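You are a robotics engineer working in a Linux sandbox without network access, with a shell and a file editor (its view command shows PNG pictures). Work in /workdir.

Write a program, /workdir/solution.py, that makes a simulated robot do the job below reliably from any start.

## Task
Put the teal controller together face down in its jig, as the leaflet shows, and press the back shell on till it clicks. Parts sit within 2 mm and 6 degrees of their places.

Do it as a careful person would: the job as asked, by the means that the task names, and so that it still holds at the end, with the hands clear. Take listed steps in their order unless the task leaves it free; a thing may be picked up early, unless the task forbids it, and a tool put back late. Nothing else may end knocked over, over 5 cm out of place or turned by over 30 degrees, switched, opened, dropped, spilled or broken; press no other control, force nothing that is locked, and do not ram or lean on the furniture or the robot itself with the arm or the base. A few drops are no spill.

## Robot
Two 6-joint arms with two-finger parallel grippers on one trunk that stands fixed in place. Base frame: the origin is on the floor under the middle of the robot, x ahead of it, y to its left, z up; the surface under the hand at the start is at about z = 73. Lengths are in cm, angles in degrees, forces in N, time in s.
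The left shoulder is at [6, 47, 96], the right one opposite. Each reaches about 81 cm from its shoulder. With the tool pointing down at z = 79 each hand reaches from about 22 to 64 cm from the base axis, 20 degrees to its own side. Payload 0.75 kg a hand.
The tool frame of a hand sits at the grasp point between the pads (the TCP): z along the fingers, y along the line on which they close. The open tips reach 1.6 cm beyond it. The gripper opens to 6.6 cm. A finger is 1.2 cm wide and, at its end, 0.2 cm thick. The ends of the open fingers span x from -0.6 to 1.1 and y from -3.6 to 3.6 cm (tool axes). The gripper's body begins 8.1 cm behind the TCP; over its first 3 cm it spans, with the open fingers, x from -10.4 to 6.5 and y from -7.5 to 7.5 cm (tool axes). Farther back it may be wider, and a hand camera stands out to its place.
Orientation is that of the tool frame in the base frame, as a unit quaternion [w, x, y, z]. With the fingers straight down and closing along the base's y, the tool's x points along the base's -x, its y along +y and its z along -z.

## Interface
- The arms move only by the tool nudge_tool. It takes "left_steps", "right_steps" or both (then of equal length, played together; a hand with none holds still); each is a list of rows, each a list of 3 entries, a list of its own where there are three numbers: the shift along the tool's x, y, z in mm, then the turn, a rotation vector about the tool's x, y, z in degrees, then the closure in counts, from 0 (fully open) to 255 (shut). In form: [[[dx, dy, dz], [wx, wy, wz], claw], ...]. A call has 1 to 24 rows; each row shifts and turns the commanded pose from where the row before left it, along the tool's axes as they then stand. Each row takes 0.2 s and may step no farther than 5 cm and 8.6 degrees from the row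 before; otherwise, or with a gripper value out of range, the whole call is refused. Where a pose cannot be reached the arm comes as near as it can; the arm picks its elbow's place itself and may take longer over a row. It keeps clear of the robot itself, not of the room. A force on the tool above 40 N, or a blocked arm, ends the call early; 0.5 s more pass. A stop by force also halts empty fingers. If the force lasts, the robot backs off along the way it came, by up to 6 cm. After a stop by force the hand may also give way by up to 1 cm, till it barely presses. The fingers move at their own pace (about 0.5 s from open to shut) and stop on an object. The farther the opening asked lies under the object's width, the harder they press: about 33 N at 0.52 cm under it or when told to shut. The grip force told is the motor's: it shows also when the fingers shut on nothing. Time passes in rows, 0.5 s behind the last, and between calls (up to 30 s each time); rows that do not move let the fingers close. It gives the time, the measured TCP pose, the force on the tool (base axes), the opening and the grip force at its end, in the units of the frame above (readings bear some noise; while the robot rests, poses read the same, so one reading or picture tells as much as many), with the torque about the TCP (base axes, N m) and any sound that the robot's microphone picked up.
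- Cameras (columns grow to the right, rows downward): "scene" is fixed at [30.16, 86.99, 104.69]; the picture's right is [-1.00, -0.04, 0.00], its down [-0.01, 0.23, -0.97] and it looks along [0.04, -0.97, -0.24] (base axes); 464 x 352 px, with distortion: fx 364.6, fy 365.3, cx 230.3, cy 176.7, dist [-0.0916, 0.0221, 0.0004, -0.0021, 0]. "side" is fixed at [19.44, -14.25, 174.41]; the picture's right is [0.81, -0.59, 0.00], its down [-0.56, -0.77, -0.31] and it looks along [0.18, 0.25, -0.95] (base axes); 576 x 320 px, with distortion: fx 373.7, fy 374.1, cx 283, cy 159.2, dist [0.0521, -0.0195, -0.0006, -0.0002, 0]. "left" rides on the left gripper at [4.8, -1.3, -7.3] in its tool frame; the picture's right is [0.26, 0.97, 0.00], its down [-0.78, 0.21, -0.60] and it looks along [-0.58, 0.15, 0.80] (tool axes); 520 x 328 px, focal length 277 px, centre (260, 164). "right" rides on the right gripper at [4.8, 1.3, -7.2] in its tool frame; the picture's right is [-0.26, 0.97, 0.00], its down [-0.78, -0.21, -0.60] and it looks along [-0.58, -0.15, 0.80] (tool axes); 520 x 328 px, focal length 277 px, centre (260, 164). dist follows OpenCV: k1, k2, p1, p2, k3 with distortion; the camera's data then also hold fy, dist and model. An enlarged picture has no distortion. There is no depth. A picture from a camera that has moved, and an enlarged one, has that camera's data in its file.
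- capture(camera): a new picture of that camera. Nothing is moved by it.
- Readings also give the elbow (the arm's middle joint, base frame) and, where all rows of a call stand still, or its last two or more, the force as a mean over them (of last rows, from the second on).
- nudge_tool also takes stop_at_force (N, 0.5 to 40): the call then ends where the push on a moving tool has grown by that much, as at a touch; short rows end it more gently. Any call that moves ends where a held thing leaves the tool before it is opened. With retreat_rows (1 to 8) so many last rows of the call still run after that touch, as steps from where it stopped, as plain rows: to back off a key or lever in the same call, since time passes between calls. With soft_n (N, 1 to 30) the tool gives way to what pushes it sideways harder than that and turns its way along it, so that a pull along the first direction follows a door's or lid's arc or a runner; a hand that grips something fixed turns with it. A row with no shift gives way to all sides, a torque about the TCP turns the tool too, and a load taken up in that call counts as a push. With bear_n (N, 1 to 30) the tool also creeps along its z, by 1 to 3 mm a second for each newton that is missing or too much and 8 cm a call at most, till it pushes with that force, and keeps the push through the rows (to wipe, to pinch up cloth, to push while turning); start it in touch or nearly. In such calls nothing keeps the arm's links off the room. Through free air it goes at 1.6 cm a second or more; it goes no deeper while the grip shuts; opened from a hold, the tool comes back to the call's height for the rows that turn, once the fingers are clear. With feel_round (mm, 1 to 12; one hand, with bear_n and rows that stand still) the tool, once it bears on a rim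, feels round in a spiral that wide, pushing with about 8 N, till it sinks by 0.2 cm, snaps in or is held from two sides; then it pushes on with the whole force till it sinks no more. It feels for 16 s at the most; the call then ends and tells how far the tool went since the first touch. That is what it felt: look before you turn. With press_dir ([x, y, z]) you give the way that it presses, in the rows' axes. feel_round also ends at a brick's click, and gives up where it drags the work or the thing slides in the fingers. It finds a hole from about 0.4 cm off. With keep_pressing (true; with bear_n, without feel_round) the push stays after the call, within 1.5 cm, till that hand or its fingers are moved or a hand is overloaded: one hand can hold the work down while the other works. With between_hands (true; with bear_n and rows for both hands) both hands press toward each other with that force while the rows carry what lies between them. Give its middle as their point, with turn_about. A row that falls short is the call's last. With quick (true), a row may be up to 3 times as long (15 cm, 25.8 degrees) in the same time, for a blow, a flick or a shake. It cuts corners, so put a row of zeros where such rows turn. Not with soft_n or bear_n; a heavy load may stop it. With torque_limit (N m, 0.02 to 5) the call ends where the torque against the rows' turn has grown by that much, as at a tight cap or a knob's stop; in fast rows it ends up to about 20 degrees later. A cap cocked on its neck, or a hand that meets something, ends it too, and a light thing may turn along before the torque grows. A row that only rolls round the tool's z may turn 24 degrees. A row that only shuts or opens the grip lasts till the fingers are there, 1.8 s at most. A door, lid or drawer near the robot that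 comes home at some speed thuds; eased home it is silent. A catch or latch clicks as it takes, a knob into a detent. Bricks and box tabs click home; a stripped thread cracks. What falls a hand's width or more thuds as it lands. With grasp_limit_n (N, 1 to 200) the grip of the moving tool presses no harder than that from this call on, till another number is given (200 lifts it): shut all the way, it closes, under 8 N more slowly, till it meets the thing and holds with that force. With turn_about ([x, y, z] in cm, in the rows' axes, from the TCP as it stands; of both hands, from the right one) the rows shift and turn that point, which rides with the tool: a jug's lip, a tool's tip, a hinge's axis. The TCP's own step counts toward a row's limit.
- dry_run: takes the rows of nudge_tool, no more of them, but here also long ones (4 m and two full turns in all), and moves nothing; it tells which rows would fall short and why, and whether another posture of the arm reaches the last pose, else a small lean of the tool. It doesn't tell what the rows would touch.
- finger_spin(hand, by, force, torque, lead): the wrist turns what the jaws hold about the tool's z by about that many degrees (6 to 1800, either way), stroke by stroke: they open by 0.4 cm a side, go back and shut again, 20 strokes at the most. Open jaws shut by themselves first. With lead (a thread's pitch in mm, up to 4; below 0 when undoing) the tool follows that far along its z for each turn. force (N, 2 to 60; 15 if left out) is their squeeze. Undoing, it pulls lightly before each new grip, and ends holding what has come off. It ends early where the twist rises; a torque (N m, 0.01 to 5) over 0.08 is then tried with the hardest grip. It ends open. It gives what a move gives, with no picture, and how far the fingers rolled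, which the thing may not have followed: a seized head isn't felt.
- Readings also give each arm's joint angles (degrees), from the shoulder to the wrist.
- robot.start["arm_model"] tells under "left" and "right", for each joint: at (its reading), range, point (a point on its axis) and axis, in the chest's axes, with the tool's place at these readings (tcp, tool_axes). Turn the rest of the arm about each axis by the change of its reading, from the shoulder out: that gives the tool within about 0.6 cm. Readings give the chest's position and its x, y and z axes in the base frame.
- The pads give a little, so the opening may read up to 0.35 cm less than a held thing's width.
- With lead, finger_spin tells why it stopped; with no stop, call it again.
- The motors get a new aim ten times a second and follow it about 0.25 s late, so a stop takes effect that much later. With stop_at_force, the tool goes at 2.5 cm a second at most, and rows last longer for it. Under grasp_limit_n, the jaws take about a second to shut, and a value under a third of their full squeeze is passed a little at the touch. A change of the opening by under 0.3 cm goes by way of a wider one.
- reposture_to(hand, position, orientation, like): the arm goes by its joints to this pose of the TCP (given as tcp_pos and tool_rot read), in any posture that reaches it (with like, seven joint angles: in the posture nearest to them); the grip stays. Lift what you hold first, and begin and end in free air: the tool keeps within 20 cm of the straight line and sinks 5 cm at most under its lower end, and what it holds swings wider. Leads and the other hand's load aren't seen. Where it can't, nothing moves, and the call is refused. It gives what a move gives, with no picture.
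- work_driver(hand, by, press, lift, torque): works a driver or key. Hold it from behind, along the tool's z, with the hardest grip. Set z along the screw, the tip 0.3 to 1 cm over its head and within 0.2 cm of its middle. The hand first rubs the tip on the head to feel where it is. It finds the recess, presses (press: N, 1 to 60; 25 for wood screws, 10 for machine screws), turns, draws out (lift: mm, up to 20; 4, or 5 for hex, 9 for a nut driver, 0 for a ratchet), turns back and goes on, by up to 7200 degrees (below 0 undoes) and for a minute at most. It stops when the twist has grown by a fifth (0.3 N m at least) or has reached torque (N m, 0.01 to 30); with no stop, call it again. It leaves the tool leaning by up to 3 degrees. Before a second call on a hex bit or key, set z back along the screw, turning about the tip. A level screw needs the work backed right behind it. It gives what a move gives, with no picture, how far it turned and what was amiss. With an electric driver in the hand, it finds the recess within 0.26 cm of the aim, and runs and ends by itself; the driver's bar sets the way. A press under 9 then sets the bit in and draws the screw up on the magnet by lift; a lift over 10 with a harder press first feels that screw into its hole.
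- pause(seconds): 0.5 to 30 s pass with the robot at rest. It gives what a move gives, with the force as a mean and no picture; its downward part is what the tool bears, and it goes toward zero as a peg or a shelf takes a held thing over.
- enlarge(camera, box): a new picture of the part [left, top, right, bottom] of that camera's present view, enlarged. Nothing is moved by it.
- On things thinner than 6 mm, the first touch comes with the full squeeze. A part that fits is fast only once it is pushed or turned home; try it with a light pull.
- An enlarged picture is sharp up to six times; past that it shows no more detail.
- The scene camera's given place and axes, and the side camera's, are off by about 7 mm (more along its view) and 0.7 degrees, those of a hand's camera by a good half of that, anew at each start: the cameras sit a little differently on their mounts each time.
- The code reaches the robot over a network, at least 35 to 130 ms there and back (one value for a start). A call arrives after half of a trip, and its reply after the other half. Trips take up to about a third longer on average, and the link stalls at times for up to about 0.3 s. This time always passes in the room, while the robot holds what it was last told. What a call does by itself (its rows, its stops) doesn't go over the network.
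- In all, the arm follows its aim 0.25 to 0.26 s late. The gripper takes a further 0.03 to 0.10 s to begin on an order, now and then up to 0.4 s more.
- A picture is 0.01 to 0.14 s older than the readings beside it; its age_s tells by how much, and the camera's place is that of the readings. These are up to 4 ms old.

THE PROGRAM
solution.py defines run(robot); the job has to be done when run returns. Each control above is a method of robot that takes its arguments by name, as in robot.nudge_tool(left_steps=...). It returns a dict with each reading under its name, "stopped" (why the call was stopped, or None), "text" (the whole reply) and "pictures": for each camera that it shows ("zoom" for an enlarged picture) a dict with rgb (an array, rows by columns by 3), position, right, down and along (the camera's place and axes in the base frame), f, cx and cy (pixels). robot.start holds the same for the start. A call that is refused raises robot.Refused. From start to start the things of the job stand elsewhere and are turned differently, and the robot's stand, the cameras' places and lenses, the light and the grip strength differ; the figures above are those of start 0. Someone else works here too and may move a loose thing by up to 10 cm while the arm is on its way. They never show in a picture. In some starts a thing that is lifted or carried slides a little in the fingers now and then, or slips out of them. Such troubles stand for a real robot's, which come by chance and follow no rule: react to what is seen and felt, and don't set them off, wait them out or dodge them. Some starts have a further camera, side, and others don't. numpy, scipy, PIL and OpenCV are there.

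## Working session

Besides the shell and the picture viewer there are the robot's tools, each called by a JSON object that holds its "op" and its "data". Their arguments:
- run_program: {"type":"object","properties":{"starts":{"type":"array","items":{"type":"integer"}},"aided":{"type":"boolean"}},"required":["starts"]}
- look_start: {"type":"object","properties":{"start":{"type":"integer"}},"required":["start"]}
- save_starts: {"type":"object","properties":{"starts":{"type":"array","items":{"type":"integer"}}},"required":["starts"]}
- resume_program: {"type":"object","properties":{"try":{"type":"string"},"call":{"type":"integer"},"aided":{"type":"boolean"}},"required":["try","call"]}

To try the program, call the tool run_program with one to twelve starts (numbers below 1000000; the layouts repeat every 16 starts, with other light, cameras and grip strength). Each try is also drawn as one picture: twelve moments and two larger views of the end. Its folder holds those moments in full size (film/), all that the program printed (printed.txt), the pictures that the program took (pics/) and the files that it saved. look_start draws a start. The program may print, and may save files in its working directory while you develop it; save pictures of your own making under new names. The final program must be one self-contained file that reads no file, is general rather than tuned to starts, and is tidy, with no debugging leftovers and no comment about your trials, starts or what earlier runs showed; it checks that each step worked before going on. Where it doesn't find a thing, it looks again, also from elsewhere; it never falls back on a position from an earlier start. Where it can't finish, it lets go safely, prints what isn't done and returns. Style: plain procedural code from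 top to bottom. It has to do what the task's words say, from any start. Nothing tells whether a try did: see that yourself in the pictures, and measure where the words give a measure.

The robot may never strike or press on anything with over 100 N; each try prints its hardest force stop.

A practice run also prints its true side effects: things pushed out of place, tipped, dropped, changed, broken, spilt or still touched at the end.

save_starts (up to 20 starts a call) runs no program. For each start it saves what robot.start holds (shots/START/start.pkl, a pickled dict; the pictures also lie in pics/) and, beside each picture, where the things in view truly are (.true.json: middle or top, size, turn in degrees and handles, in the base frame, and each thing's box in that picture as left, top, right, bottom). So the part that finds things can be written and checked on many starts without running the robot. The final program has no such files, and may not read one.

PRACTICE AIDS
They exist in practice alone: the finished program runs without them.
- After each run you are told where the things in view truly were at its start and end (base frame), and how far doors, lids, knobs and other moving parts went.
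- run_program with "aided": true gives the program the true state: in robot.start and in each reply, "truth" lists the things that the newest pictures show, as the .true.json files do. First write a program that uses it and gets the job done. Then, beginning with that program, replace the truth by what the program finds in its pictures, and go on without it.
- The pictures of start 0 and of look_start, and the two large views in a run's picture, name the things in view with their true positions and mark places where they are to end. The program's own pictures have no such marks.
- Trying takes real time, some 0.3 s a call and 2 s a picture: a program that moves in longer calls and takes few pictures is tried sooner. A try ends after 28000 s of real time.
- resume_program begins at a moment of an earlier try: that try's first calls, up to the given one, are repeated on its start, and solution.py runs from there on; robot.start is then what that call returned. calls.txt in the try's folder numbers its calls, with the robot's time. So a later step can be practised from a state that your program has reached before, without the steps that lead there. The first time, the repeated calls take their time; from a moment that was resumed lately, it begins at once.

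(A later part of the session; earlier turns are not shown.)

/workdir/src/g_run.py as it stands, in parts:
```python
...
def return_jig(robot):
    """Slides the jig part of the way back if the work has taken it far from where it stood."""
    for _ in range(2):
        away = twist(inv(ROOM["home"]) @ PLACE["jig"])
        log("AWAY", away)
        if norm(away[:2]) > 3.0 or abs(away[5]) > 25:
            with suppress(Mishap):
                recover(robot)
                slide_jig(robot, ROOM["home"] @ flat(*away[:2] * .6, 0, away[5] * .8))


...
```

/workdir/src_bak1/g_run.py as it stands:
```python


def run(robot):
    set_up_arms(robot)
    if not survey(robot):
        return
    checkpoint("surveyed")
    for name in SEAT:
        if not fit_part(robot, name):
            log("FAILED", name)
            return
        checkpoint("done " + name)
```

```bash
cd /workdir && cat src/b_models.py; cat exp.py; cat harness.py; cat res.sh
```

```text
# ---------------------------------------------------------------- the things
# Each has its own frame: origin under its middle, z up, x toward the direction key's end.

MAT_TOP, TABLE_TOP = 73.6, 73.0
RINGS = {"purple": (-2.75, 0), "orange": (-5.25, 0), "white": (-4, 1.25), "yellow": (-4, -1.25)}
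PINS = ((-1.6, .9), (1.6, .9))
CELLS = 50      # cells per cm in a thing's height map
BLOOM = 1.011   # small things show a little larger than they are


def outline(a, b, r, steps=3, x=0, y=0):
    """A rectangle of half sides a and b, with its corners rounded in so many steps."""
    t = np.radians(np.arange(4)[:, None] * 90 + np.linspace(0, 90, steps + 1)).ravel()
    sx, sy = np.repeat([1, -1, -1, 1], steps + 1), np.repeat([1, 1, -1, -1], steps + 1)
    return np.c_[x + sx * (a - r) + r * np.cos(t), y + sy * (b - r) + r * np.sin(t)]


def box(x, y, a, b):
    return np.array([[x - a, y - b], [x + a, y - b], [x + a, y + b], [x - a, y + b]], float)


def circle(x, y, r, steps=32):
    t = np.arange(steps) * 2 * np.pi / steps
    return np.c_[x + r * np.cos(t), y + r * np.sin(t)]


def cross(x, a, b):
    arm = np.array([[a, -b], [a, b], [b, b]])
    return np.vstack([arm @ turn([0, 0, 90 * k])[:2, :2].T for k in range(4)]) + [x, 0]


def at(points, z):
    return np.c_[points, np.full(len(points), z)]


def rim(points, z):
    return np.stack([at(points, z), at(np.roll(points, -1, 0), z)], 1)


def posts(points, z0, z1):
    return np.stack([at(points, z0), at(points, z1)], 1)


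def model(solids, edges, paints, face, period=360, drums=(), painted=.35):
    """solids: (outline, bottom, top), later ones cut into earlier ones; edges: what shows as lines;
    paints: (colour, points that have it, points that don't); face: height of its main face;
    period: the turn that leaves it the same; drums: (radius, bottom, top) of round walls;
    painted: how much its colours count, beside its edges, in finding it."""
    size = np.max([np.r_[abs(o).max(0), z1] for o, _, z1 in solids], 0)
    low, high = np.full((2, *((size[1::-1] + .1) * 2 * CELLS).astype(int)), -9, np.float32)
    for o, z0, z1 in solids:
        corners = [np.round(((o + size[:2] + .1) * CELLS - .5) * 16).astype(np.int32)]
        cv2.fillPoly(low, corners, z0, shift=4)
        cv2.fillPoly(high, corners, z1, shift=4)
    i, j = np.nonzero(high[::4, ::4] > 0)
    skin = np.vstack([np.c_[np.c_[j, i] * 4 / CELLS - size[:2] - .1, z[4 * i, 4 * j]] for z in (low, (low + high) / 2, high)])
    return dict(size=size, low=cv2.dilate(low, None), high=cv2.erode(high, None), skin=skin, edges=np.vstack(edges),
                paints=paints, face=face, period=period, drums=drums, painted=painted)


def jig_model():
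    plate, pads = outline(8.8, 4.6, .64), [box(0, 0, 1.2, 2.4), box(6.46, 0, .35, .8), box(-6.46, 0, .35, .8)]
    solids = [(plate, 0, .5)] + [(pad, 0, 1.0) for pad in pads]
    edges = [rim(plate, .5)] + [rim(pad, 1.0) for pad in pads]
    stands = [flat(s * 7.065, 0, 0, 90 - 90 * s) for s in (1, -1)]
    stands += [flat(x, s * 2.965, 0, 90 * s) for s in (1, -1) for x in (4.1, -4.1)]
    side = np.array([[0, .5], [0, 1.5], [.25, 1.85], [.81, 1.85], [.81, .5]])
    for T in stands:
        solids += [(apply(T, at(box(.4, 0, .4, .69), 0))[:, :2], 0, 1.5), (apply(T, at(box(.53, 0, .28, .69), 0))[:, :2], 0, 1.85)]
        a, b = (apply(T, np.insert(side, 1, y, 1)) for y in (.69, -.69))
        edges += [np.stack([a[:-1], a[1:]], 1), np.stack([b[:-1], b[1:]], 1), np.stack([a[1:4], b[1:4]], 1)]
    paints = [("white", np.array([apply(T, [.45, 0, 1.7]) for T in stands]),
               np.array([apply(T, [.45, y, .5]) for T in stands for y in (1.8, -1.8)])),
              ("dark", at(box(0, 0, .6, 1.5), 1), at(box(0, 0, 2.2, 1.5), .5))]
    return model(solids, edges, paints, .8, 180)


def front_model():
    outer, inner = outline(6.99, 2.9, 2.18), outline(6.8, 2.71, 1.99)
    block, hole = outline(1.5, 1.5, .34, x=4), cross(4, 1.29, .478)
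    solids = [(outer, 0, 1.09), (inner, 0, .2), (block, 0, .7), (hole, -9, -9)]
    edges = [rim(outer, 1.09), rim(inner, 1.09), rim(block, .7), rim(hole, .7)]
    paints = [("teal", at(np.r_[box(0, -.5, .7, 1), box(4, 0, 1, 1), box(0, 0, 6, 1.5)], .4), at(outline(7.7, 3.6, 2.5), .5))]
    for colour, (x, y) in RINGS.items():
        solids += [(circle(x, y, .785), 0, .7), (circle(x, y, .582), -9, -9)]
        edges += [rim(circle(x, y, .785), .7), rim(circle(x, y, .582), .7)]
    for x, y in PINS:
        solids += [(circle(x, y, .45), 0, .8), (circle(x, y, .2), 0, 1.8)]
        edges += [rim(circle(x, y, .45, 12), .8)]
    for s in (1, -1):
        for x in (3.5, -3.5):
            solids += [(box(x, s * 2.58, 1, .09), 0, 1.37)]
            edges += [rim(box(x, s * 2.486, 1, 0), 1.37)[:1]]
        solids += [(box(s * 6.68, 0, .09, .6), 0, 1.37)]
        edges += [rim(box(s * 6.585, 0, 0, .6), 1.37)[1:2]]
    rings = np.vstack([circle(x, y, .68, 8) for x, y in RINGS.values()])
    return model(solids, edges, paints + [("teal", at(-rings, .7), at(rings, .7))], .9)


def sheet_model():
    shape = outline(6, 2.2, 1.75)
    dots = np.array([[x + d * dx, d * dy] for x, d in ((-4, 1.25), (4, .9)) for dx, dy in ((1, 0), (-1, 0), (0, 1), (0, -1))])
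    edges = [rim(shape, .15)] + [rim(circle(x, y, .295, 16), .15) for x, y in PINS]
    edges += [rim(circle(x, y, .218, 16), .4) for x, y in dots]
    paints = [("white", at(np.r_[box(0, -.5, .6, .8), box(0, 0, 2.5, 1.5)], .15), at(outline(6.8, 3, 2), 0))]
    return model([(shape, 0, .15)] + [(circle(x, y, .4), 0, .39) for x, y in dots], edges, paints, .2)


def board_model():
    shape = outline(6.3, 2.4, 1.86)
    solids, edges = [(shape, 0, .16)], [rim(shape, .16)]
    edges += [rim(circle(x, y, r, 16), .16) for x, y in PINS for r in (.3, .433)]
    edges += [rim(box(*chip), .24) for chip in ((0, -.8, .46, .46), (0, 1.2, .305, .205), (1.5, -1.3, .26, .21), (4.2, 1.7, .354, .155))]
    for x, a, b, gap, end in ((-4, 2.05, 1.545, .99, 1.71), (4.2, 1.54, .944, .79, 1.31)):
        for s in (1, -1):
            solids += [(box(x + s * (a - .09), 0, .09, .61), 0, .55)]
            edges += [rim(box(x + s * a, 0, 0, .61), .56)[1:2]]
            for t in (1, -1):
                solids += [(box(x + s * (gap + end) / 2, t * (b - .09), (end - gap) / 2, .09), 0, .55)]
                edges += [rim(box(x + s * (gap + end) / 2, t * b, (end - gap) / 2, 0), .56)[:1]]
    paints = [("green", at(np.r_[box(0, 0, 4, .3), box(0, 0, .9, 1.9), box(0, 0, 2.5, 1.9)], .16), at(outline(7, 3.1, 2), 0))]
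    return model(solids, edges, paints, .2)


def back_model():
    wall, lid = outline(7, 2.9, 2.2), outline(7, 2.9, 2.03, 8)
    paints = [("teal", at(np.r_[box(0, 0, 1, 1.5), box(0, 0, 3.5, 2), box(0, 0, 6, 1)], 1.7), at(outline(8, 3.9, 2.5), .9))]
    return model([(lid, 0, 1.55)], [rim(wall, 0), rim(lid, 1.55)], paints, 1.5, 180)


def battery_model():
    shape, band = outline(1.8, 1.3, .12), np.array([[1.12, -1.3], [1.12, 1.3]])
    edges = [rim(shape, .8), rim(shape, 0), rim(band, .8)[:1], posts(band, 0, .8)]
    paints = [("amber", at(np.r_[box(1.46, 0, 0, .3), box(1.46, 0, 0, .9)], .8), at(np.r_[box(-.3, 0, .8, .8), box(0, 0, .3, .3)], .8))]
    return model([(shape, 0, .8)], edges, paints, .8)


def motor_model():
    blocks = box(-.4, 0, .9, .7), box(.95, 0, .35, .7)
    edges = [e for b in blocks for e in (rim(b, 1), rim(b, 0), posts(b, 0, 1))]
    paints = [("amber", at(box(.95, 0, .08, .35), .9), at(box(-.4, 0, .4, .35), .9))]
    return model([(b, 0, 1) for b in blocks], edges, paints, 1.0)


def key_model():
    disc, stem = circle(0, 0, 1.45, 48), cross(0, 1.2, .4)
    edges = [BLOOM * e for e in (rim(disc, 1.2), rim(disc, 1.05), rim(stem, 0), posts(stem, 0, 1.05))]
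    paints = [("dark", at(np.r_[circle(0, 0, .5, 4), circle(0, 0, 1, 8)], 1.1), at(circle(0, 0, 2.2, 12), .8))]
    return model([(disc, 1.05, 1.2), (stem, 0, 1.2)], edges, paints, 1.2, 90, painted=.25)


def button_model(colour):
    flange, stem = circle(0, 0, .7), circle(0, 0, .55)
    paints = [(colour, np.r_[at(circle(0, 0, .3, 6), 1), at(circle(0, 0, .15, 3), .6)], at(circle(0, 0, 1.35, 10), .7))]
    edges = [BLOOM * e for e in (rim(flange, 1.2), rim(flange, 1.05), rim(stem, 0))]
    return model([(flange, 1.05, 1.2), (stem, 0, 1.2)], edges, paints, 1.1, 0, [(BLOOM * .55, 0, 1.05)],
                 .35 if colour == "white" else .55)


MODEL = {"jig": jig_model(), "front": front_model(), "board": board_model(), "sheet": sheet_model(),
         "back": back_model(), "battery": battery_model(), "motor": motor_model(),
         **{colour: button_model(colour) for colour in RINGS}, "key": key_model()}
MAT = dict(size=np.array([36, 16, 0]), edges=rim(box(0, 0, 36, 16), 0), drums=(), painted=.35,
           paints=[("wood", at(np.r_[box(0, 0, 37.2, 12), box(0, 0, 37.2, 4), box(0, 0, 33, 17.2), box(0, 0, 25, 17.2)], 0),
                    at(np.r_[box(0, 0, 34.8, 12), box(0, 0, 34.8, 4), box(0, 0, 33, 14.8), box(0, 0, 25, 14.8)], 0))])


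def is_small(name):
    return MODEL[name]["size"][0] < 3


def joined(m, part, T):
    """The model m with a part fixed on it at the level pose T."""
    warp = np.c_[T[:2, :2], (T[:2, 3] + m["size"][:2] + .1 - T[:2, :2] @ (part["size"][:2] + .1)) * CELLS]
    over = cv2.warpAffine(part["high"], warp, m["high"].shape[::-1], flags=cv2.INTER_NEAREST, borderValue=-9) + np.float32(T[2, 3])
    j, i = np.moveaxis(((m["edges"][..., :2] + m["size"][:2] + .1) * CELLS).astype(int), -1, 0)
    shown = (over[i, j] < m["edges"][..., 2] + .05).any(1)
    high = np.maximum(m["high"], over)
    paints = [m["paints"][0]] + [(colour, apply(T, inside), apply(T, outside)) for colour, inside, outside in part["paints"][:1]]
    return dict(m, size=np.r_[m["size"][:2], high.max()], high=high, low=np.zeros_like(high), period=360, face=1.5,
                skin=np.r_[m["skin"], apply(T, part["skin"])], edges=np.r_[m["edges"][shown], apply(T, part["edges"])],
                paints=paints if part["size"][0] > 3 else m["paints"])


def finger_section(z, opening, side):
    """The four corners of a finger's cross-section at z along the tool."""
    back, y = 1.6 - z, opening * .495 - .01
    xs, ys = (-.145 - .346 * back, .843 + .202 * back), (y + .096 * back, y + .18 + .437 * back)
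    return np.array([[xs[i], side * ys[j], z] for i, j in ((0, 0), (1, 0), (1, 1), (0, 1))])


def fingers_model(opening):
    """The outline of the two fingers, in the tool's frame."""
    edges = []
    for side in (1, -1):
        tip, root = finger_section(1.6, opening, side), finger_section(-2, opening, side)
        edges += [[tip[0], tip[1]], [tip[0], root[0]], [tip[2], root[2]]]
    return dict(edges=np.array(edges), drums=())


def finger_points(opening):
    mix = np.linspace(0, 1, 4)[:, None, None]
    sections = [finger_section(z, opening, side) for z in (1.6, 1.3, 1, .5, 0, -.8, -1.7, -2.7, -4) for side in (1, -1)]
    return np.vstack([(s[[0, 3]] * mix + s[[1, 2]] * (1 - mix)).reshape(-1, 3) for s in sections])
def truth_line(robot,hand,label):
    v=snap(robot,hand); t=STATE['truth']; n=STATE['n']=STATE['n']+1
    cv2.imwrite('o/%03d.jpg'%n,draw(v,[]))
    log(label,'#%d'%n,'pinch',apply(inv(PLACE['jig'])@tool_at(hand),PINCH),'open',ARM[hand]['opening'],STATE['last'].get(hand+'_finger_force'),ARM[hand]['force'],
        {k:(t[k]['centre'],t[k]['yaw'],t[k]['tilt']) for k in ('front','purple','board','jig') if k in t and (k!='board' or '139' in os.getcwd())})
def experiment(robot):
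    s=os.getcwd().split('start')[-1]
    cp,name,hand={'90':(358,'purple','right'),'139':(477,'board','right')}[s]
    restore(robot,'/workdir/runs/046_start%s/cp%d.pkl'%(s,cp))
    arm, (_, _, entry, _, release) = ARM[hand], SEAT[name]
    grip = dict(pose=inv(arm["held"]), width=arm["width"])
    cost = grip_costs(hand, name, raised(goal_of(name), release), [grip], obstacles())[:, 0]
    cost = np.minimum(cost, 50 + grip_costs(hand, name, goal_of(name), [grip])[:, 0])
    spin = twins(name, np.eye(4))[cost.argmin()]
    settle(robot, hand, raised(goal_of(name) @ spin, entry + .6) @ inv(arm["held"]), (.2, .2, .25, 2), arm["held"][:3, 3])
    log('feel',feel_in(robot,hand,name,spin))
    log('fingers',apply(inv(goal_of('front'))@tool_at(hand),np.r_[finger_section(1.6,arm['opening'],1),finger_section(1.6,arm['opening'],-1)]).tolist().__repr__()[:0],'\n',apply(inv(goal_of('front'))@tool_at(hand),np.r_[finger_section(1.6,arm['opening'],1),finger_section(1.6,arm['opening'],-1)]))
    truth_line(robot,hand,'before')
    narrow = name=='board'
    note_release(hand,'laid')
    set_fingers(robot, hand, arm["opening"] + .34 if narrow else arm["width"] + .6)
    truth_line(robot,hand,'opened')
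    for k in range(6):
        lift(robot,hand,.4)
        truth_line(robot,hand,'lifted')
# development harness: exec'd after the sources, logs to files
import pickle,time,traceback,os
LOG=open('log.txt','w',buffering=1)
STATE=dict(t=0,n=0,truth={},calls=0,views=[])
TRUE={'controller jig':'jig','front shell':'front','main board':'board','rubber key sheet':'sheet','back shell':'back','pouch battery':'battery','vibration motor':'motor','direction key':'key',
 **{c+' pad button':c for c in RINGS}}
np.set_printoptions(precision=2,suppress=True,linewidth=200)
def log(*a): print('%6.1f c%d'%(STATE['t'],STATE['calls']),*a,file=LOG)
class Spy:
    def __init__(s,r): s.r=r; s.start=r.start; s.Refused=r.Refused; s.see(r.start)
    def see(s,d):
        STATE['t']=d.get('time_s',STATE['t'])
        for t in d.get('truth') or []: STATE['truth'][TRUE.get(t['name'],t['name'])]=t
    def __getattr__(s,k):
        f=getattr(s.r,k)
        def g(**kw):
            d=f(**kw); s.see(d); STATE['calls']+=1
            if STATE['calls']==1050: raise RuntimeError('dev cap')
            if d.get('stopped'): log('STOPPED',d['stopped'])
            for l in d.get('text','').split('\n'):
                if 'sound' in l.lower() or 'heard' in l or 'click' in l or 'thud' in l: log('SOUND',l)
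            STATE['last']=d
            return d
        return g
def draw(view,items):
    im=(255*(np.clip(view['image'],0,255)/255)**.7).astype('u1')[...,::-1].copy()
    for m,T,col in items:
        m=MODEL[m] if isinstance(m,str) else m
        P,_=edge_points(m,inv(T)[:3,3],max(4*norm(T[:3,3])/view['f'],.02))
        for u in pixels(view,apply(T,P)):
            if 0<=u[0]<im.shape[1] and 0<=u[1]<im.shape[0]: im[int(u[1]),int(u[0])]=col
    return im
def slim(v): return {**{k:x for k,x in v.items() if k not in('colours','image','free')},'image':v['image'].astype('u1')}
def true_err(name,T):
    t=STATE['truth'].get(name)
    if not t: return ''
    return 'err %s yaw %.1f tilt(true) %s'%(centre(name,T)[:2]-t['centre'][:2],wrap(yaw_of(T)-t['yaw'],MODEL[name]['period'] or 1e-9),t['tilt'])+' z %.2f'%(T[2,3]-t['foot_top_z'][0])
os.makedirs('o',exist_ok=True)
_recognise=recognise
def recognise(view,name,hypotheses,reach,covers=(),**kw):
    t=time.time(); f=_recognise(view,name,hypotheses,reach,covers,**kw); n=STATE['n']=STATE['n']+1
    im=draw(view,[(name,inv(camera(view))@x['pose'],(0,255,255)) for x in f[:1]])
    cv2.putText(im,'%d %s %.2f'%(n,name,f[0]['quality'] if f else 0),(3,322),0,.5,(0,255,0),1); cv2.imwrite('o/%03d.jpg'%n,im)
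    pickle.dump(dict(view=slim(view),name=name,hyp=hypotheses,reach=reach,covers=covers,kw=kw,cal={h:ARM[h]['cal'] for h in HANDS},bal={h:ARM[h]['balance'] for h in HANDS},fitted=dict(FITTED),held={h:(ARM[h]['load'],ARM[h].get('held')) for h in HANDS},found=f,truth=STATE['truth'].get(name)),open('o/%03d.pkl'%n,'wb'))
    if f: x=f[0]; log('see#%d'%n,name,view['hand'][0],'r%.1f q %.2f seen %.2f paint %.2f share %.2f next %.2f'%(reach,x['quality'],x['seen'],x['paint'],x['share'],f[1]['quality'] if len(f)>1 else 0),x['pose'][:3,3],'yaw %.1f tilt %.1f'%(yaw_of(x['pose']),tilt_of(x['pose'])),'' if ARM[view['hand']]['load'] else true_err(name,x['pose']),'%.1fs'%(time.time()-t))
    else: log('see#%d'%n,name,'nothing')
    return f
_find_mat=find_mat
def find_mat(views):
    t=time.time(); _find_mat(views)
    pickle.dump(dict(views=[slim(v) for v in views],cal={h:ARM[h]['cal'] for h in HANDS},sightings=SIGHTINGS,spots=SPOTS,truth=STATE['truth']),open('survey.pkl','wb'))
    log('mat',ROOM['mat'][:2,3],yaw_of(ROOM['mat']),STATE['truth'].get('project mat',{}).get('centre'),[ARM[h]['balance'] for h in HANDS],'%.1fs'%(time.time()-t))
_survey=survey
def survey(robot):
    r=_survey(robot)
    for h in HANDS: log('cal',h,ARM[h]['cal'])
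    for n,T in PLACE.items(): log('found',n,T[:3,3],'%.0f'%yaw_of(T),true_err(n,T))
    return r
_take=take_readings
def take_readings(reply):
    _take(reply)
    for h in HANDS:
        a=ARM[h]
        if 'aim' in a and abs(a['aim']-a['q']).max()>STATE.get('devlim',3.5) or 'short' in reply.get('text',''):
            log('DEVIATE',h,'aim',a.get('aim'),'q',a['q'],[l for l in reply['text'].split('\n') if 'short' in l])
_follow=follow
def follow(robot,hand,path,*a,**k):
    if STATE.get('paths'): log('path',hand,ARM[hand]['q'],'\n',np.array(path).round(0))
    return _follow(robot,hand,path,*a,**k)

def checkpoint(label):
    log('CHECKPOINT',label)
    pickle.dump(dict(ARM=ARM,STATUS=STATUS,PLACE=PLACE,ROOM=ROOM,FITTED=FITTED,jig=MODEL['jig'],calls=STATE['calls'],label=label),open('cp%d.pkl'%STATE['calls'],'wb'))
def restore(robot,f):
    d=pickle.load(open(f,'rb'))
    for k in ('ARM','PLACE','ROOM','FITTED'): globals()[k].clear(); globals()[k].update(d[k])
    STATUS.update(d.get('STATUS') or {n:'fitted' if n in FITTED and n!='jig' else 'loose' for n in MODEL})
    for a in ARM.values(): a.setdefault('troubled',False)
    MODEL['jig']=d['jig']; STATE['calls']=d['calls']
_run=run
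def run(robot):
    robot=Spy(robot)
    try: (experiment if 'experiment' in globals() else _run)(robot)
    except Exception: log('CRASH',traceback.format_exc()); print('CRASH')
    log('END')

TRACE=[]
def trace(show,*a):
    if show is None: TRACE.append(a); return
    if show:
        for a in TRACE: print('   #',*a,file=LOG)
    TRACE.clear()
def shown(view,m,T,text):
    n=STATE['n']=STATE['n']+1; im=draw(view,[(m,T,(0,255,255))]); cv2.putText(im,'%d seat'%n,(3,322),0,.5,(0,255,0),1); cv2.imwrite('o/%03d.jpg'%n,im)
    pickle.dump(dict(view=slim(view),T=T,fitted=dict(FITTED),cal={h:ARM[h]['cal'] for h in HANDS},held={h:(ARM[h]['load'],ARM[h].get('held')) for h in HANDS}),open('o/%03d.pkl'%n,'wb'))
    log('see#%d'%n,text)

def carry_on(robot):
    globals()['survey']=lambda robot: True
    if len(FITTED)>1: globals()['bring_out']=lambda *a: None
    _run_rest(robot)
def _run_rest(robot):
    undone=assemble(robot); clear_hands(robot); log('RESULT',undone)
#!/bin/bash
# res.sh rundir call : exp.py that resumes there
cat > /workdir/exp.py <<X
def experiment(robot):
    restore(robot,'/workdir/runs/$1/cp$2.pkl')
    carry_on(robot)
X
```

```bash
cd /workdir && sed -i 's/norm(away\[:2\]) > 3.0/norm(away[:2]) > 4.3/' src/g_run.py && ls -d runs/047* && for d in runs/047*; do echo $d; cat $d/log.txt | cut -c1-330 | tail -40; ls $d; done; sed -n 350,375p runs/046_start90/calls.txt | cut -c1-250
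```

```text
runs/047_start90
runs/047_start90
 586.0 c360 settled 2 [-0.12  0.93 -0.32 -0.11 -0.09 -0.05]
 586.0 c361 see#1 seat change [ 0.01 -0.    0.04  0.06 -0.21 -0.02] seen 0.81 share 0.31
 594.6 c371 settled 10 [-1.58  0.13  0.92  0.18 -0.59  0.2 ]
 594.6 c371 before [-0.05  0.02  0.19]
 596.0 c372 after [-0.13  0.01 -0.15] [-3.5 -4.2  5.4]
 596.8 c373 further [-0.03  0.04 -0.36] [-4.3 -6.   5.4]
 597.6 c374 further [-0.03  0.05 -0.38] [-5.  -4.6  5.9]
 599.4 c376 see#2 seat change [ 0.02  0.03  0.01  0.01 -0.11  0.06] seen 0.83 share 0.30
 604.4 c382 settled 6 [-1.16 -0.33  0.44  0.46 -0.36  0.2 ]
 604.4 c382 before [-0.01  0.02  0.25]
 605.8 c383 after [-0.07 -0.07 -0.13] [-3.7 -3.   5.3]
 606.6 c384 further [ 0.05  0.04 -0.39] [-6.4 -6.9  6.4]
 607.4 c385 further [ 0.09  0.09 -0.4 ] [-3.3 -3.   5. ]
 607.4 c386 see#3 seat change [-0.05 -0.01 -0.    0.07 -0.35 -0.06] seen 0.83 share 0.32
 607.4 c386 seen at [ 0.07  0.02 -0.39]
 610.0 c389 down [ 0.11  0.04 -0.38] [-8.7 -7.9  6.8]
 610.0 c389 feel True
 610.0 c389 fingers  
 [[-2.02 -0.24  0.73]
 [-2.27  0.55  1.26]
 [-2.1   0.6   1.27]
 [-1.85 -0.19  0.74]
 [-3.18 -0.59  0.71]
 [-3.43  0.21  1.23]
 [-3.6   0.16  1.23]
 [-3.35 -0.64  0.7 ]]
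 610.0 c390 before #4 pinch [-2.69 -0.16  2.24] open 1.24 None [-8.7 -7.9  6.8] {'front': ([52.0, -9.1, 75.6], -90.0, 0), 'purple': ([52.0, -6.3, 75.7], 138.0, 2), 'jig': ([51.9, -9.2, 74.5], -90.0, 0)}
 612.1 c392 opened #5 pinch [-2.57 -0.08  2.3 ] open 1.66 None [1.4 2.8 0.1] {'front': ([52.0, -9.1, 75.7], -91.0, 0), 'purple': ([52.0, -6.4, 75.0], 133.0, 0), 'jig': ([51.9, -9.2, 74.5], -90.0, 0)}
 613.4 c394 lifted #6 pinch [-2.47 -0.12  2.36] open 1.68 None [ 3.5  3.9 -4.8] {'front': ([51.9, -9.2, 75.7], -90.0, 0), 'purple': ([51.9, -6.4, 75.0], 133.0, 0), 'jig': ([51.9, -9.2, 74.5], -90.0, 0)}
 614.5 c396 lifted #7 pinch [-2.45 -0.21  2.6 ] open 1.68 None [ 2.   1.3 -3.9] {'front': ([51.8, -9.2, 75.8], -90.0, 4), 'purple': ([51.9, -6.4, 75.2], 133.0, 4), 'jig': ([51.9, -9.2, 74.5], -90.0, 0)}
 615.7 c398 lifted #8 pinch [-2.46 -0.22  2.85] open 1.68 None [ 0.4  1.4 -4.7] {'front': ([51.8, -9.2, 76.1], -90.0, 4), 'purple': ([51.9, -6.5, 75.5], 133.0, 4), 'jig': ([51.9, -9.2, 74.5], -90.0, 0)}
 616.8 c400 lifted #9 pinch [-2.53 -0.12  3.48] open 1.68 None [ 4.   3.9 -5.6] {'front': ([51.9, -9.1, 76.7], -90.0, 4), 'purple': ([52.0, -6.4, 76.1], 133.0, 4), 'jig': ([51.9, -9.2, 74.5], -90.0, 0)}
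 617.9 c402 lifted #10 pinch [-2.49 -0.13  3.87] open 1.68 None [ 3.   3.6 -5. ] {'front': ([51.9, -9.2, 77.1], -90.0, 4), 'purple': ([52.0, -6.4, 76.5], 133.0, 4), 'jig': ([51.9, -9.2, 74.5], -90.0, 0)}
 619.0 c404 lifted #11 pinch [-2.47 -0.11  4.35] open 1.68 None [ 4.1  3.5 -4.7] {'front': ([51.9, -9.2, 77.6], -90.0, 4), 'purple': ([52.0, -6.4, 77.0], 133.0, 4), 'jig': ([51.9, -9.2, 74.5], -90.0, 0)}
 619.0 c404 END
calls.txt
film
film.png
log.txt
o
pics
printed.txt
solution.py
350 574.8 s nudge_tool
351 575.8 s nudge_tool
352 577.2 s nudge_tool
353 578.4 s nudge_tool
354 578.5 s enlarge
355 581.1 s nudge_tool
356 581.2 s enlarge
357 581.5 s capture
358 584.1 s nudge_tool
359 585.1 s nudge_tool
360 586.0 s nudge_tool
361 586.8 s nudge_tool
362 587.6 s nudge_tool
363 587.7 s enlarge
364 588.6 s nudge_tool
365 589.4 s nudge_tool
366 590.2 s nudge_tool
367 591.6 s nudge_tool
368 592.4 s nudge_tool
369 593.2 s nudge_tool
370 595.0 s nudge_tool
371 595.1 s enlarge
372 596.0 s nudge_tool
373 596.8 s nudge_tool
374 597.6 s nudge_tool
375 599.0 s nudge_tool
```

```bash
cd /workdir && cat src/c_vision.py; cat rel.py
```

```text
# ---------------------------------------------------------------- seeing

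WIDTH, HEIGHT = 520, 328
# colour: (its hue, the spread of that, the saturation at which it begins to count)
HUES = {"teal": (172, 20, .14), "green": (130, 28, .14), "orange": (21, 11, .14), "yellow": (44, 11, .14),
        "amber": (40, 14, .14), "purple": (285, 30, .06), "wood": (33, 18, .14)}
COLOURS = list(HUES) + ["white", "dark"]


def nominal_mount(hand):
    s = -1 if hand == "left" else 1
    right, along = np.array([-.256 * s, .96668, 0]), np.array([-.5768, -.15275 * s, .80248])
    M = pose((4.835, 1.279 * s, -7.259))
    M[:3, :3] = np.c_[right, np.cross(along, right), along]
    return M


def mount(hand):
    return nominal_mount(hand) @ pose(ARM[hand]["cal"][12:15], ARM[hand]["cal"][15:])


def camera(view):
    return tool_at(view["hand"], view["q"]) @ mount(view["hand"])


def pixels(view, C):
    """Picture positions of points in the camera's frame."""
    return view["centre"] + view["f"] * C[..., :2] / np.maximum(C[..., 2:], .5)


def wide_view(hand):
    return dict(hand=hand, f=ARM[hand]["focal"], centre=np.array([WIDTH, HEIGHT]) / 2, q=ARM[hand]["q"])


def unhidden(view):
    """Mask of the picture's parts that the fingers leave free."""
    mask = np.ones((HEIGHT, WIDTH), np.uint8)
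    to_camera = inv(mount(view["hand"]))
    for side in (1, -1):
        finger = np.vstack([finger_section(z, view["opening"], side) for z in (1.6, -5.5)])
        y = view["opening"] / 2
        root = [[x, side * (y + dy), z] for x, z in ((2.25, -3.6), (3.1, -5.9), (-2, -5.9)) for dy in (.5, 4)]
        for solid in (finger, root):
            hull = cv2.convexHull(np.clip(pixels(view, apply(to_camera, solid)), -2e4, 2e4).astype(np.int32))
            cv2.fillConvexPoly(mask, hull, 0)
    margin = int(3 + view["f"] * .004)
    return cv2.erode(mask, np.ones((2 * margin + 1,) * 2), borderValue=0)


def denoised(rgb):
    """The picture with its grain smoothed away wherever nothing stands out from that."""
    image = np.array(rgb, np.float32)
    grey = image.mean(2)
    grain = np.median(abs(grey[:, 4:] + grey[:, :-4] - 2 * grey[:, 2:-2])) / 1.54
    mean = cv2.GaussianBlur(image, (0, 0), 1.5)
    variance = (cv2.GaussianBlur(image ** 2, (0, 0), 1.5) - mean ** 2).mean(2, keepdims=True)
    return mean + (image - mean) * np.clip(1 - grain ** 2 / (abs(variance) + 1e-3), 0, 1)


def snap(robot, hand, points=None, margin=12):
    """A picture of the hand's camera, enlarged around the given points of the room if there are any."""
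    arm = ARM[hand]
    zoom = 1
    if points is not None:
        wide = wide_view(hand)
        u = np.clip(pixels(wide, apply(inv(camera(wide)), points)), 0, (WIDTH, HEIGHT))
        zoom = np.clip(min((WIDTH, HEIGHT) / (np.ptp(u, axis=0) + 2 * margin)), 1, 6)
        half = np.array([WIDTH, HEIGHT]) / zoom / 2
        middle = np.clip((u.min(0) + u.max(0)) / 2, half, (WIDTH, HEIGHT) - half)
    if zoom > 1.1:
        picture = robot.enlarge(camera=hand, box=[round(v) for v in np.r_[middle - half, middle + half]])["pictures"]["zoom"]
    else:
        picture = robot.capture(camera=hand)["pictures"][hand]
    # The picture's own place is a fresher reading of the joints, but lies a steady bit off the tool's.
    T = pose(picture["position"])
    T[:3, :3] = np.c_[picture["right"], picture["down"], picture["along"]]
    T = T @ inv(nominal_mount(hand))
    if arm["fresh"]:
        arm["shifts"].append(T[:3, 3] - chain(hand, arm["q"])[0][:3, 3])
    T[:3, 3] -= np.median(arm["shifts"], 0)
    arm["q"], arm["fresh"] = joints_for(hand, base_error(hand, arm["cal"]) @ T) + arm["cal"][:6], False
    view = dict(hand=hand, q=arm["q"].copy(), opening=arm["opening"], f=picture["f"],
                centre=np.array([picture["cx"], picture["cy"]]), image=denoised(picture["rgb"]))
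    view["free"] = unhidden(view)
    return view


def hide_load(view):
    """Takes what the hand holds out of the view's free part."""
    arm = ARM[view["hand"]]
    u = pixels(view, apply(inv(mount(view["hand"])) @ arm["held"], MODEL[arm["load"]]["skin"]))
    hull = cv2.convexHull(np.clip(u, -2e4, 2e4).astype(np.int32))
    cv2.fillConvexPoly(view["free"], hull, 0)
    cv2.polylines(view["free"], [hull], True, 0, int(4 + view["f"] * .025))


def blocked(m, P, eye):
    """Which of the points P the thing m hides from the eye, both in its own frame."""
    ray = (eye - P) / norm(eye - P, axis=1)[:, None] + 1e-9
    ends = np.stack([(m["size"] * [-1, -1, 0] - P) / ray, (m["size"] - P) / ray])
    near, far = np.maximum(ends.min(0).max(1), .05), ends.max(0).min(1)
    hit = np.flatnonzero(far > near)
    t = near[hit, None] + np.minimum(far - near, 5)[hit, None] * np.linspace(0, 1, 50)
    Q = P[hit, None] + ray[hit, None] * t[..., None]
    j, i = np.moveaxis(((Q[..., :2] + m["size"][:2] + .1) * CELLS).astype(int), -1, 0)
    out = np.zeros(len(P), bool)
    out[hit] = ((Q[..., 2] < m["high"][i, j] - .01) & (Q[..., 2] > m["low"][i, j] + .01)).any(1)
    return out


def edge_points(m, eye, step):
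    """Points on the edges that show from the eye, and the edges' directions, in the thing's frame."""
    edges = m["edges"]
    for r, z0, z1 in m["drums"]:
        a = np.arctan2(eye[1], eye[0]) + np.array([1, -1]) * np.arccos(min(1, r / (norm(eye[:2]) + 1e-9)))
        edges = np.r_[edges, posts(r * np.c_[np.cos(a), np.sin(a)], z0, z1)]
    span = edges[:, 1] - edges[:, 0]
    length = norm(span, axis=1)
    way = span / (length[:, None] + 1e-9)
    along = np.arange(step / 2, length.sum(), step)
    k = np.searchsorted(length.cumsum(), along)
    P, way = edges[k, 1] - way[k] * (length.cumsum()[k] - along)[:, None], way[k]
    ray = (eye - P) / norm(eye - P, axis=1)[:, None]
    shows = abs((ray * way).sum(1)) < .97
    if "high" in m:
        shows &= ~blocked(m, P, eye)
    return P[shows], way[shows]


def in_sight(view, C, covers):
    """Which points of the camera's frame are in the picture and hidden neither by fingers nor by covers."""
    u = np.clip(pixels(view, C), 0, (WIDTH - 1, HEIGHT - 1)).astype(int)
    good = (view["free"][u[:, 1], u[:, 0]] > 0) & (C[:, 2] > 1)
    for name, T in covers:
        good &= ~blocked(MODEL[name], apply(inv(T), C), inv(T)[:3, 3])
    return good


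def edges_across(image, u, normal, reach):
    """Offsets and strengths (0 to 1) of the sharp edges met along each normal."""
    steps = np.arange(-reach - 4, reach + 5)
    line = 0
    for aside in (-1.5, 0, 1.5):
        q = (u[:, None] + normal[:, None] * steps[:, None] + aside * normal[:, None, ::-1] * [1, -1] - .5).astype(np.float32)
        line = line + cv2.remap(image, q[..., 0], q[..., 1], cv2.INTER_LINEAR, borderMode=cv2.BORDER_REPLICATE) / 3
    slope, drift = (line[:, 5:-3] - line[:, 3:-5]) / 2, (line[:, 8:] - line[:, :-8]) / 8
    size = norm(slope, axis=2)
    sharp = (norm(slope - drift, axis=2) / ((line[:, 5:-3] + line[:, 3:-5]).mean(2) / 2 + 20))[:, 1:-1]
    before, here, after = size[:, :-2], size[:, 1:-1], size[:, 2:]
    peak = (here >= before) & (here > after)
    fine = .5 * (before - after) / np.minimum(before - 2 * here + after, -1e-6)
    return steps[5:-5] + peak * fine, peak * sharp ** 2 / (sharp ** 2 + .05 ** 2)


def fit(view, m, T0, slack, doubt, covers=()):
    """Lays the model's edges on the picture's, beginning at the pose T0 in the camera's frame.

    slack: how far T0 may be off (cm, degrees, own axes); doubt: the same in the picture (cm).
    Returns the pose, how well its edges were seen (0.35 to 1), the share of them in sight and the fit's information.
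    """
    T, scale = T0, view["f"] / norm(T0[:3, 3])
    prior = 1 / np.array(slack, float) ** 2
    widths = np.geomspace(max(1.5, min(doubt * scale, 14)), 1, 5)
    for n, width in enumerate(np.r_[np.repeat(widths, 2), 1]):
        if n % 4 == 0:
            P, way = edge_points(m, inv(T)[:3, 3], max(3.5 / scale, norm(np.diff(m["edges"], axis=1), axis=2).sum() / 700))
            good = in_sight(view, apply(T, P), covers)
            if good.sum() < 12:
                return T0, 0, 0, np.zeros((6, 6))
            P, way = P[good], way[good]
        C = apply(T, P)
        u = pixels(view, C)
        normal = (pixels(view, apply(T, P + way * .01)) - u)[:, ::-1] * [1, -1]
        normal /= norm(normal, axis=1)[:, None] + 1e-9
        offsets, strengths = edges_across(view["image"], u, normal, int(3 * width) + 3)
        pull = strengths * np.exp(-.5 * (offsets / width) ** 2)
        total = pull.sum(1)
        weight = total / (total + .15)
        row = (np.c_[normal, -(normal * C[:, :2]).sum(1) / C[:, 2]] * view["f"] / C[:, 2:]) @ T[:3, :3]
        J = np.c_[row, np.cross(P, row) * RAD]
        JW = J.T * weight / (width ** 2 * max(1, len(P) / 150))
        gradient = JW @ ((pull * offsets).sum(1) / (total + 1e-9)) - prior * twist(inv(T0) @ T)
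        step = np.linalg.solve(JW @ J + np.diag(prior), gradient)
        T = T @ pose(step[:3], step[3:])
    return T, np.maximum(weight, .35).mean(), good.mean(), JW @ J


def colour_maps(image):
    """How much each pixel has of each of COLOURS."""
    hue, saturation, _ = cv2.split(cv2.cvtColor(np.maximum(image, 0) + 4, cv2.COLOR_RGB2HSV))
    maps = [np.clip((saturation - pale) / (pale + .1), 0, 1) * np.exp(-(wrap(hue - middle) / width) ** 2)
            for middle, width, pale in HUES.values()]
    return maps + [np.log(image.min(2) + 12) / .6, -np.log(image.max(2) + 12) / .6]


def paint_score(m, mean_of):
    """How well the colours suit the model; mean_of(colour, points) averages a colour map."""
    return sum(np.clip(mean_of(colour, inside) - mean_of(colour, outside), -.5, .8) / .8
               for colour, inside, outside in m["paints"]) / len(m["paints"])


def paint_match(view, m, T, covers=()):
    def mean_of(colour, P):
        C = apply(T, P)
        good = in_sight(view, C, covers)
        u = np.clip(pixels(view, C[good] if good.any() else C), 0, (WIDTH - 1, HEIGHT - 1)).astype(int)
        return view["colours"][COLOURS.index(colour)][u[:, 1], u[:, 0]].mean()

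    if "colours" not in view:
        view["colours"] = colour_maps(cv2.GaussianBlur(view["image"], (0, 0), 1) * ARM[view["hand"]]["balance"])
    return paint_score(m, mean_of)


def top_view(views, middle, span, cell):
    """Edge maps (eight directions) and colour maps of the views as seen from above.

    They lie on the level plane through middle and reach span (x, y) from it.
    """
    half = np.ceil(np.array(span) / cell).astype(int)
    corner, level, fine = middle[:2] - (half + .5) * cell, middle[2], 3
    total = np.zeros((8 + len(COLOURS), *(2 * half[::-1] + 1)), np.float32)
    weights = np.zeros_like(total[0])

    def project(view, first, last, fine):
        X, Y = np.meshgrid(*[corner[k] + (np.arange(first[k] * fine, last[k] * fine) + .5) * cell / fine for k in (0, 1)])
        C = apply(inv(camera(view)), np.dstack([X, Y, X * 0 + level]))
        u = (pixels(view, C) - .5).astype(np.float32)
        steep = (camera(view)[2, 3] - level) / norm(C, axis=2)
        return u, (cv2.remap(view["free"], u, None, cv2.INTER_NEAREST) * (C[..., 2] > 1) * (steep > .3)).astype(np.float32), steep

    for view in views:
        _, free, steep = project(view, (0, 0), 2 * half + 1, 1)
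        weight = (free * steep ** 10).astype(np.float32)
        j, i, w, h = cv2.boundingRect((weight > weight.max() * (.03 if len(views) > 1 else 0)).astype(np.uint8))
        if w == 0:
            continue
        blur = .4 * view["f"] * cell / fine * steep[free > 0].max() / (camera(view)[2, 3] - level)
        u, free, _ = project(view, (j, i), (j + w, i + h), fine)
        top = cv2.remap(cv2.GaussianBlur(view["image"], (0, 0), max(blur, .5)) * ARM[view["hand"]]["balance"],
                        u, None, cv2.INTER_LINEAR, borderMode=cv2.BORDER_REPLICATE)
        sharp = cv2.GaussianBlur(top, (0, 0), .7) - .8 * cv2.GaussianBlur(top, (0, 0), 3)
        gx, gy = (cv2.Sobel(sharp, -1, *d) / (8 * (top.mean(2, keepdims=True) + 20)) for d in ((1, 0), (0, 1)))
        xx, yy, xy = (gx * gx).sum(2), (gy * gy).sum(2), (gx * gy).sum(2)
        maps = []
        for a in np.arange(8, dtype=np.float32) * np.pi / 4:
            energy = np.maximum((xx - yy) * np.cos(a) + 2 * xy * np.sin(a) - .4 * (xx + yy), 0)
            maps.append(2 * cv2.dilate(energy / (energy + .025 ** 2) * free, None))
        part = np.s_[..., i:i + h, j:j + w]
        total[part] += [cv2.resize(M, (w, h), interpolation=cv2.INTER_AREA) * weight[part] for M in maps + colour_maps(top)]
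        weights[part] += weight[part]
    total /= weights + np.float32(1e-12)
    for k, M in enumerate(total):
        if k < 8:
            M[:] = cv2.GaussianBlur(M, (0, 0), .7) - cv2.GaussianBlur(M, (0, 0), 5)
        elif weights.any():
            M[weights == 0] = np.median(M[weights > 0])
    eye = camera(views[0])[:3, 3] if len(views) == 1 else np.r_[middle[:2], 900]
    return dict(maps=total, corner=corner, level=level, cell=cell, eye=eye)


def scan(top, m, guesses, reach, taken=(), keep=1):
    """Slides each guessed pose by up to reach (x, y) over a top view. Returns the best (score, pose) pairs.

    taken: (name, pose) of things on whose ground it isn't looked for.
    """
    M, cell, eye = top["maps"], top["cell"], top["eye"]
    steps = np.ceil(np.array(reach) / cell).astype(int)

    def on_plane(Q):
        return (eye + (Q - eye) * (top["level"] - eye[2]) / (Q[:, 2:] - eye[2]))[:, :2]

    def mean_over(channels, Q):
        first = np.clip(((on_plane(Q) - top["corner"]) / cell).astype(int) - steps, 0, M.shape[:0:-1] - 2 * steps - 1)
        return sum(M[k, i:i + 2 * steps[1] + 1, j:j + 2 * steps[0] + 1] for k, (j, i) in zip(channels, first)) / max(len(Q), 1)

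    shifts = np.dstack(np.meshgrid(*[np.arange(-s, s + 1) * cell for s in steps]))
    best, which = np.full(shifts.shape[:2], -9.), np.zeros(shifts.shape[:2], int)
    for n, T in enumerate(guesses):
        P, way = edge_points(m, apply(inv(T), eye), max(cell * .7, norm(np.diff(m["edges"], axis=1), axis=2).sum() / 220))
        d = on_plane(apply(T, P + way * .01)) - on_plane(apply(T, P))
        score = mean_over(np.round(np.arctan2(d[:, 0], -d[:, 1]) / np.pi * 8).astype(int) % 8, apply(T, P))
        score = (1 - m["painted"]) * score + m["painted"] * paint_score(m, lambda c, Q: mean_over([8 + COLOURS.index(c)] * len(Q), apply(T, Q)))
        which[score > best], best = n, np.maximum(score, best)
    for name, T in taken:
        local = apply(inv(T), np.dstack([guesses[0][:2, 3] + shifts, np.full(best.shape, T[2, 3])]))
        best[(abs(local[..., :2]) < MODEL[name]["size"][:2] + .3).all(2)] = -9
    found = []
    for _ in range(keep):
        i, j = np.unravel_index(best.argmax(), best.shape)
        if best[i, j] > 0:
            found.append((best[i, j], pose((*shifts[i, j], 0)) @ guesses[which[i, j]]))
        best[norm(shifts - shifts[i, j], axis=2) < min(m["size"][1], max(reach) / 4 + .2)] = -9
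    return found


# ---------------------------------------------------------------- calibration
# Per arm: six joint offsets, the shoulder's offset and the camera's offset on its mount.

CAL_SPREAD = np.array([2.5] * 6 + [.5, .5, 1, .6, .6, .6] + [.3] * 3 + [.6] * 3)
SIGHTINGS = []      # (hand, joint readings, spot or None for the fingers, pose in the camera's frame, information)
SPOTS = []          # [pose, height it rests at, name] of things while they lay still


def note_sighting(view, spot, T, information):
    floor = np.diag(np.array([.02, .02, .03, .12, .12, .08]) ** 2)
    SIGHTINGS.append((view["hand"], view["q"], spot, T, inv(inv(information + np.eye(6) * 1e-6) + floor)))


def calibrate(rounds=2):
    """Finds the offsets that make all sightings agree, with the things lying level at their heights."""
    first = {hand: 18 * k for k, hand in enumerate(HANDS)}
    for n in range(rounds):
        A, b = np.zeros((36 + 6 * len(SPOTS),) * 2), np.zeros(36 + 6 * len(SPOTS))
        terms = [(first[hand] + np.arange(18), np.eye(18), -ARM[hand]["cal"], np.diag(CAL_SPREAD ** -2.)) for hand in HANDS]
        for k, (T, height, _) in enumerate(SPOTS):
            level = turn_of(T[:3, :3].T @ turn([0, 0, yaw_of(T)]))
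            terms.append((36 + 6 * k + np.arange(6), np.eye(6), np.r_[0, 0, height - T[2, 3], level], np.diag([1e-4, 1e-4, 400, 40, 40, 1e-4])))
        for hand, q, spot, T, information in SIGHTINGS:
            cal, J = ARM[hand]["cal"], np.zeros((6, 24))
            J[:, 12:18] = adjoint(inv(T))
            if spot is None:
                miss, spot = twist(inv(mount(hand) @ T)), 0
            else:
                tool = chain(hand, q + cal[:6])[0]
                seen = tool @ mount(hand) @ T
                J[:, :6] = np.kron(np.eye(2), seen[:3, :3].T) @ jacobian(hand, q + cal[:6], seen[:3, 3])
                J[:, 6:12], J[:, 18:] = adjoint(inv(seen) @ pose(SHOULDER[hand])), -np.eye(6)
                miss = twist(inv(base_error(hand, cal) @ seen) @ SPOTS[spot][0])
            outlier = miss @ information @ miss / (25 * 30 ** max(0, rounds - n - 2))
            columns = np.r_[first[hand] + np.arange(18), 36 + 6 * spot + np.arange(6)][:len(b) - 18]
            terms.append((columns, J[:, :len(columns)], miss, information / (1 + outlier)))
        for columns, J, miss, information in terms:
            A[np.ix_(columns, columns)] += J.T @ information @ J
            b[columns] += J.T @ information @ miss
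        step = np.linalg.solve(A, b)
        for hand in HANDS:
            ARM[hand]["cal"] = ARM[hand]["cal"] + step[first[hand]:first[hand] + 18]
        for spot, x in zip(SPOTS, step[36:].reshape(-1, 6)):
            spot[0] = spot[0] @ pose(x[:3], x[3:])
import glob,re,numpy as np
def vec(s): return [np.array(x.replace(',',' ').split(),float) for x in re.findall(r'\[([^\]]*)\]',s)]
out=[]
for d in sorted(glob.glob('runs/04[2-6]*/log.txt')):
    name=None
    for l in open(d):
        w=l.split()
        if len(w)<4: continue
        if w[2]=='PLAN': name=w[3]; lean=w[7] if len(w)>7 else ''
        if w[2]=='shut': ge=vec(l)[0]; z=ge[2]; roll=0
        if w[2]=='held': z+=vec(l)[0][2]; roll+=vec(l)[0][3]
        if w[2]=='down' and name in('board','sheet'):
            dn=vec(l)[0]; e={'board':.7,'sheet':1.05}[name]; s={'board':1.2,'sheet':.85}[name]
            out.append((name,s+e+dn[2]-.2-z-1.09,d[5:17],lean,ge[2],z,roll,dn,vec(l)[1]))
for o in sorted(out,key=lambda o:(o[0],o[1])):
    if o[1]<.22: print(o[0],'%.2f'%o[1],*o[2:4],'ge %.2f z %.2f roll %.1f'%o[4:7],o[7],o[8])
for n in ('board','sheet'): print(n,np.percentile([o[1] for o in out if o[0]==n],[5,25,50,75,95]).round(2),sum(o[0]==n for o in out))
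```

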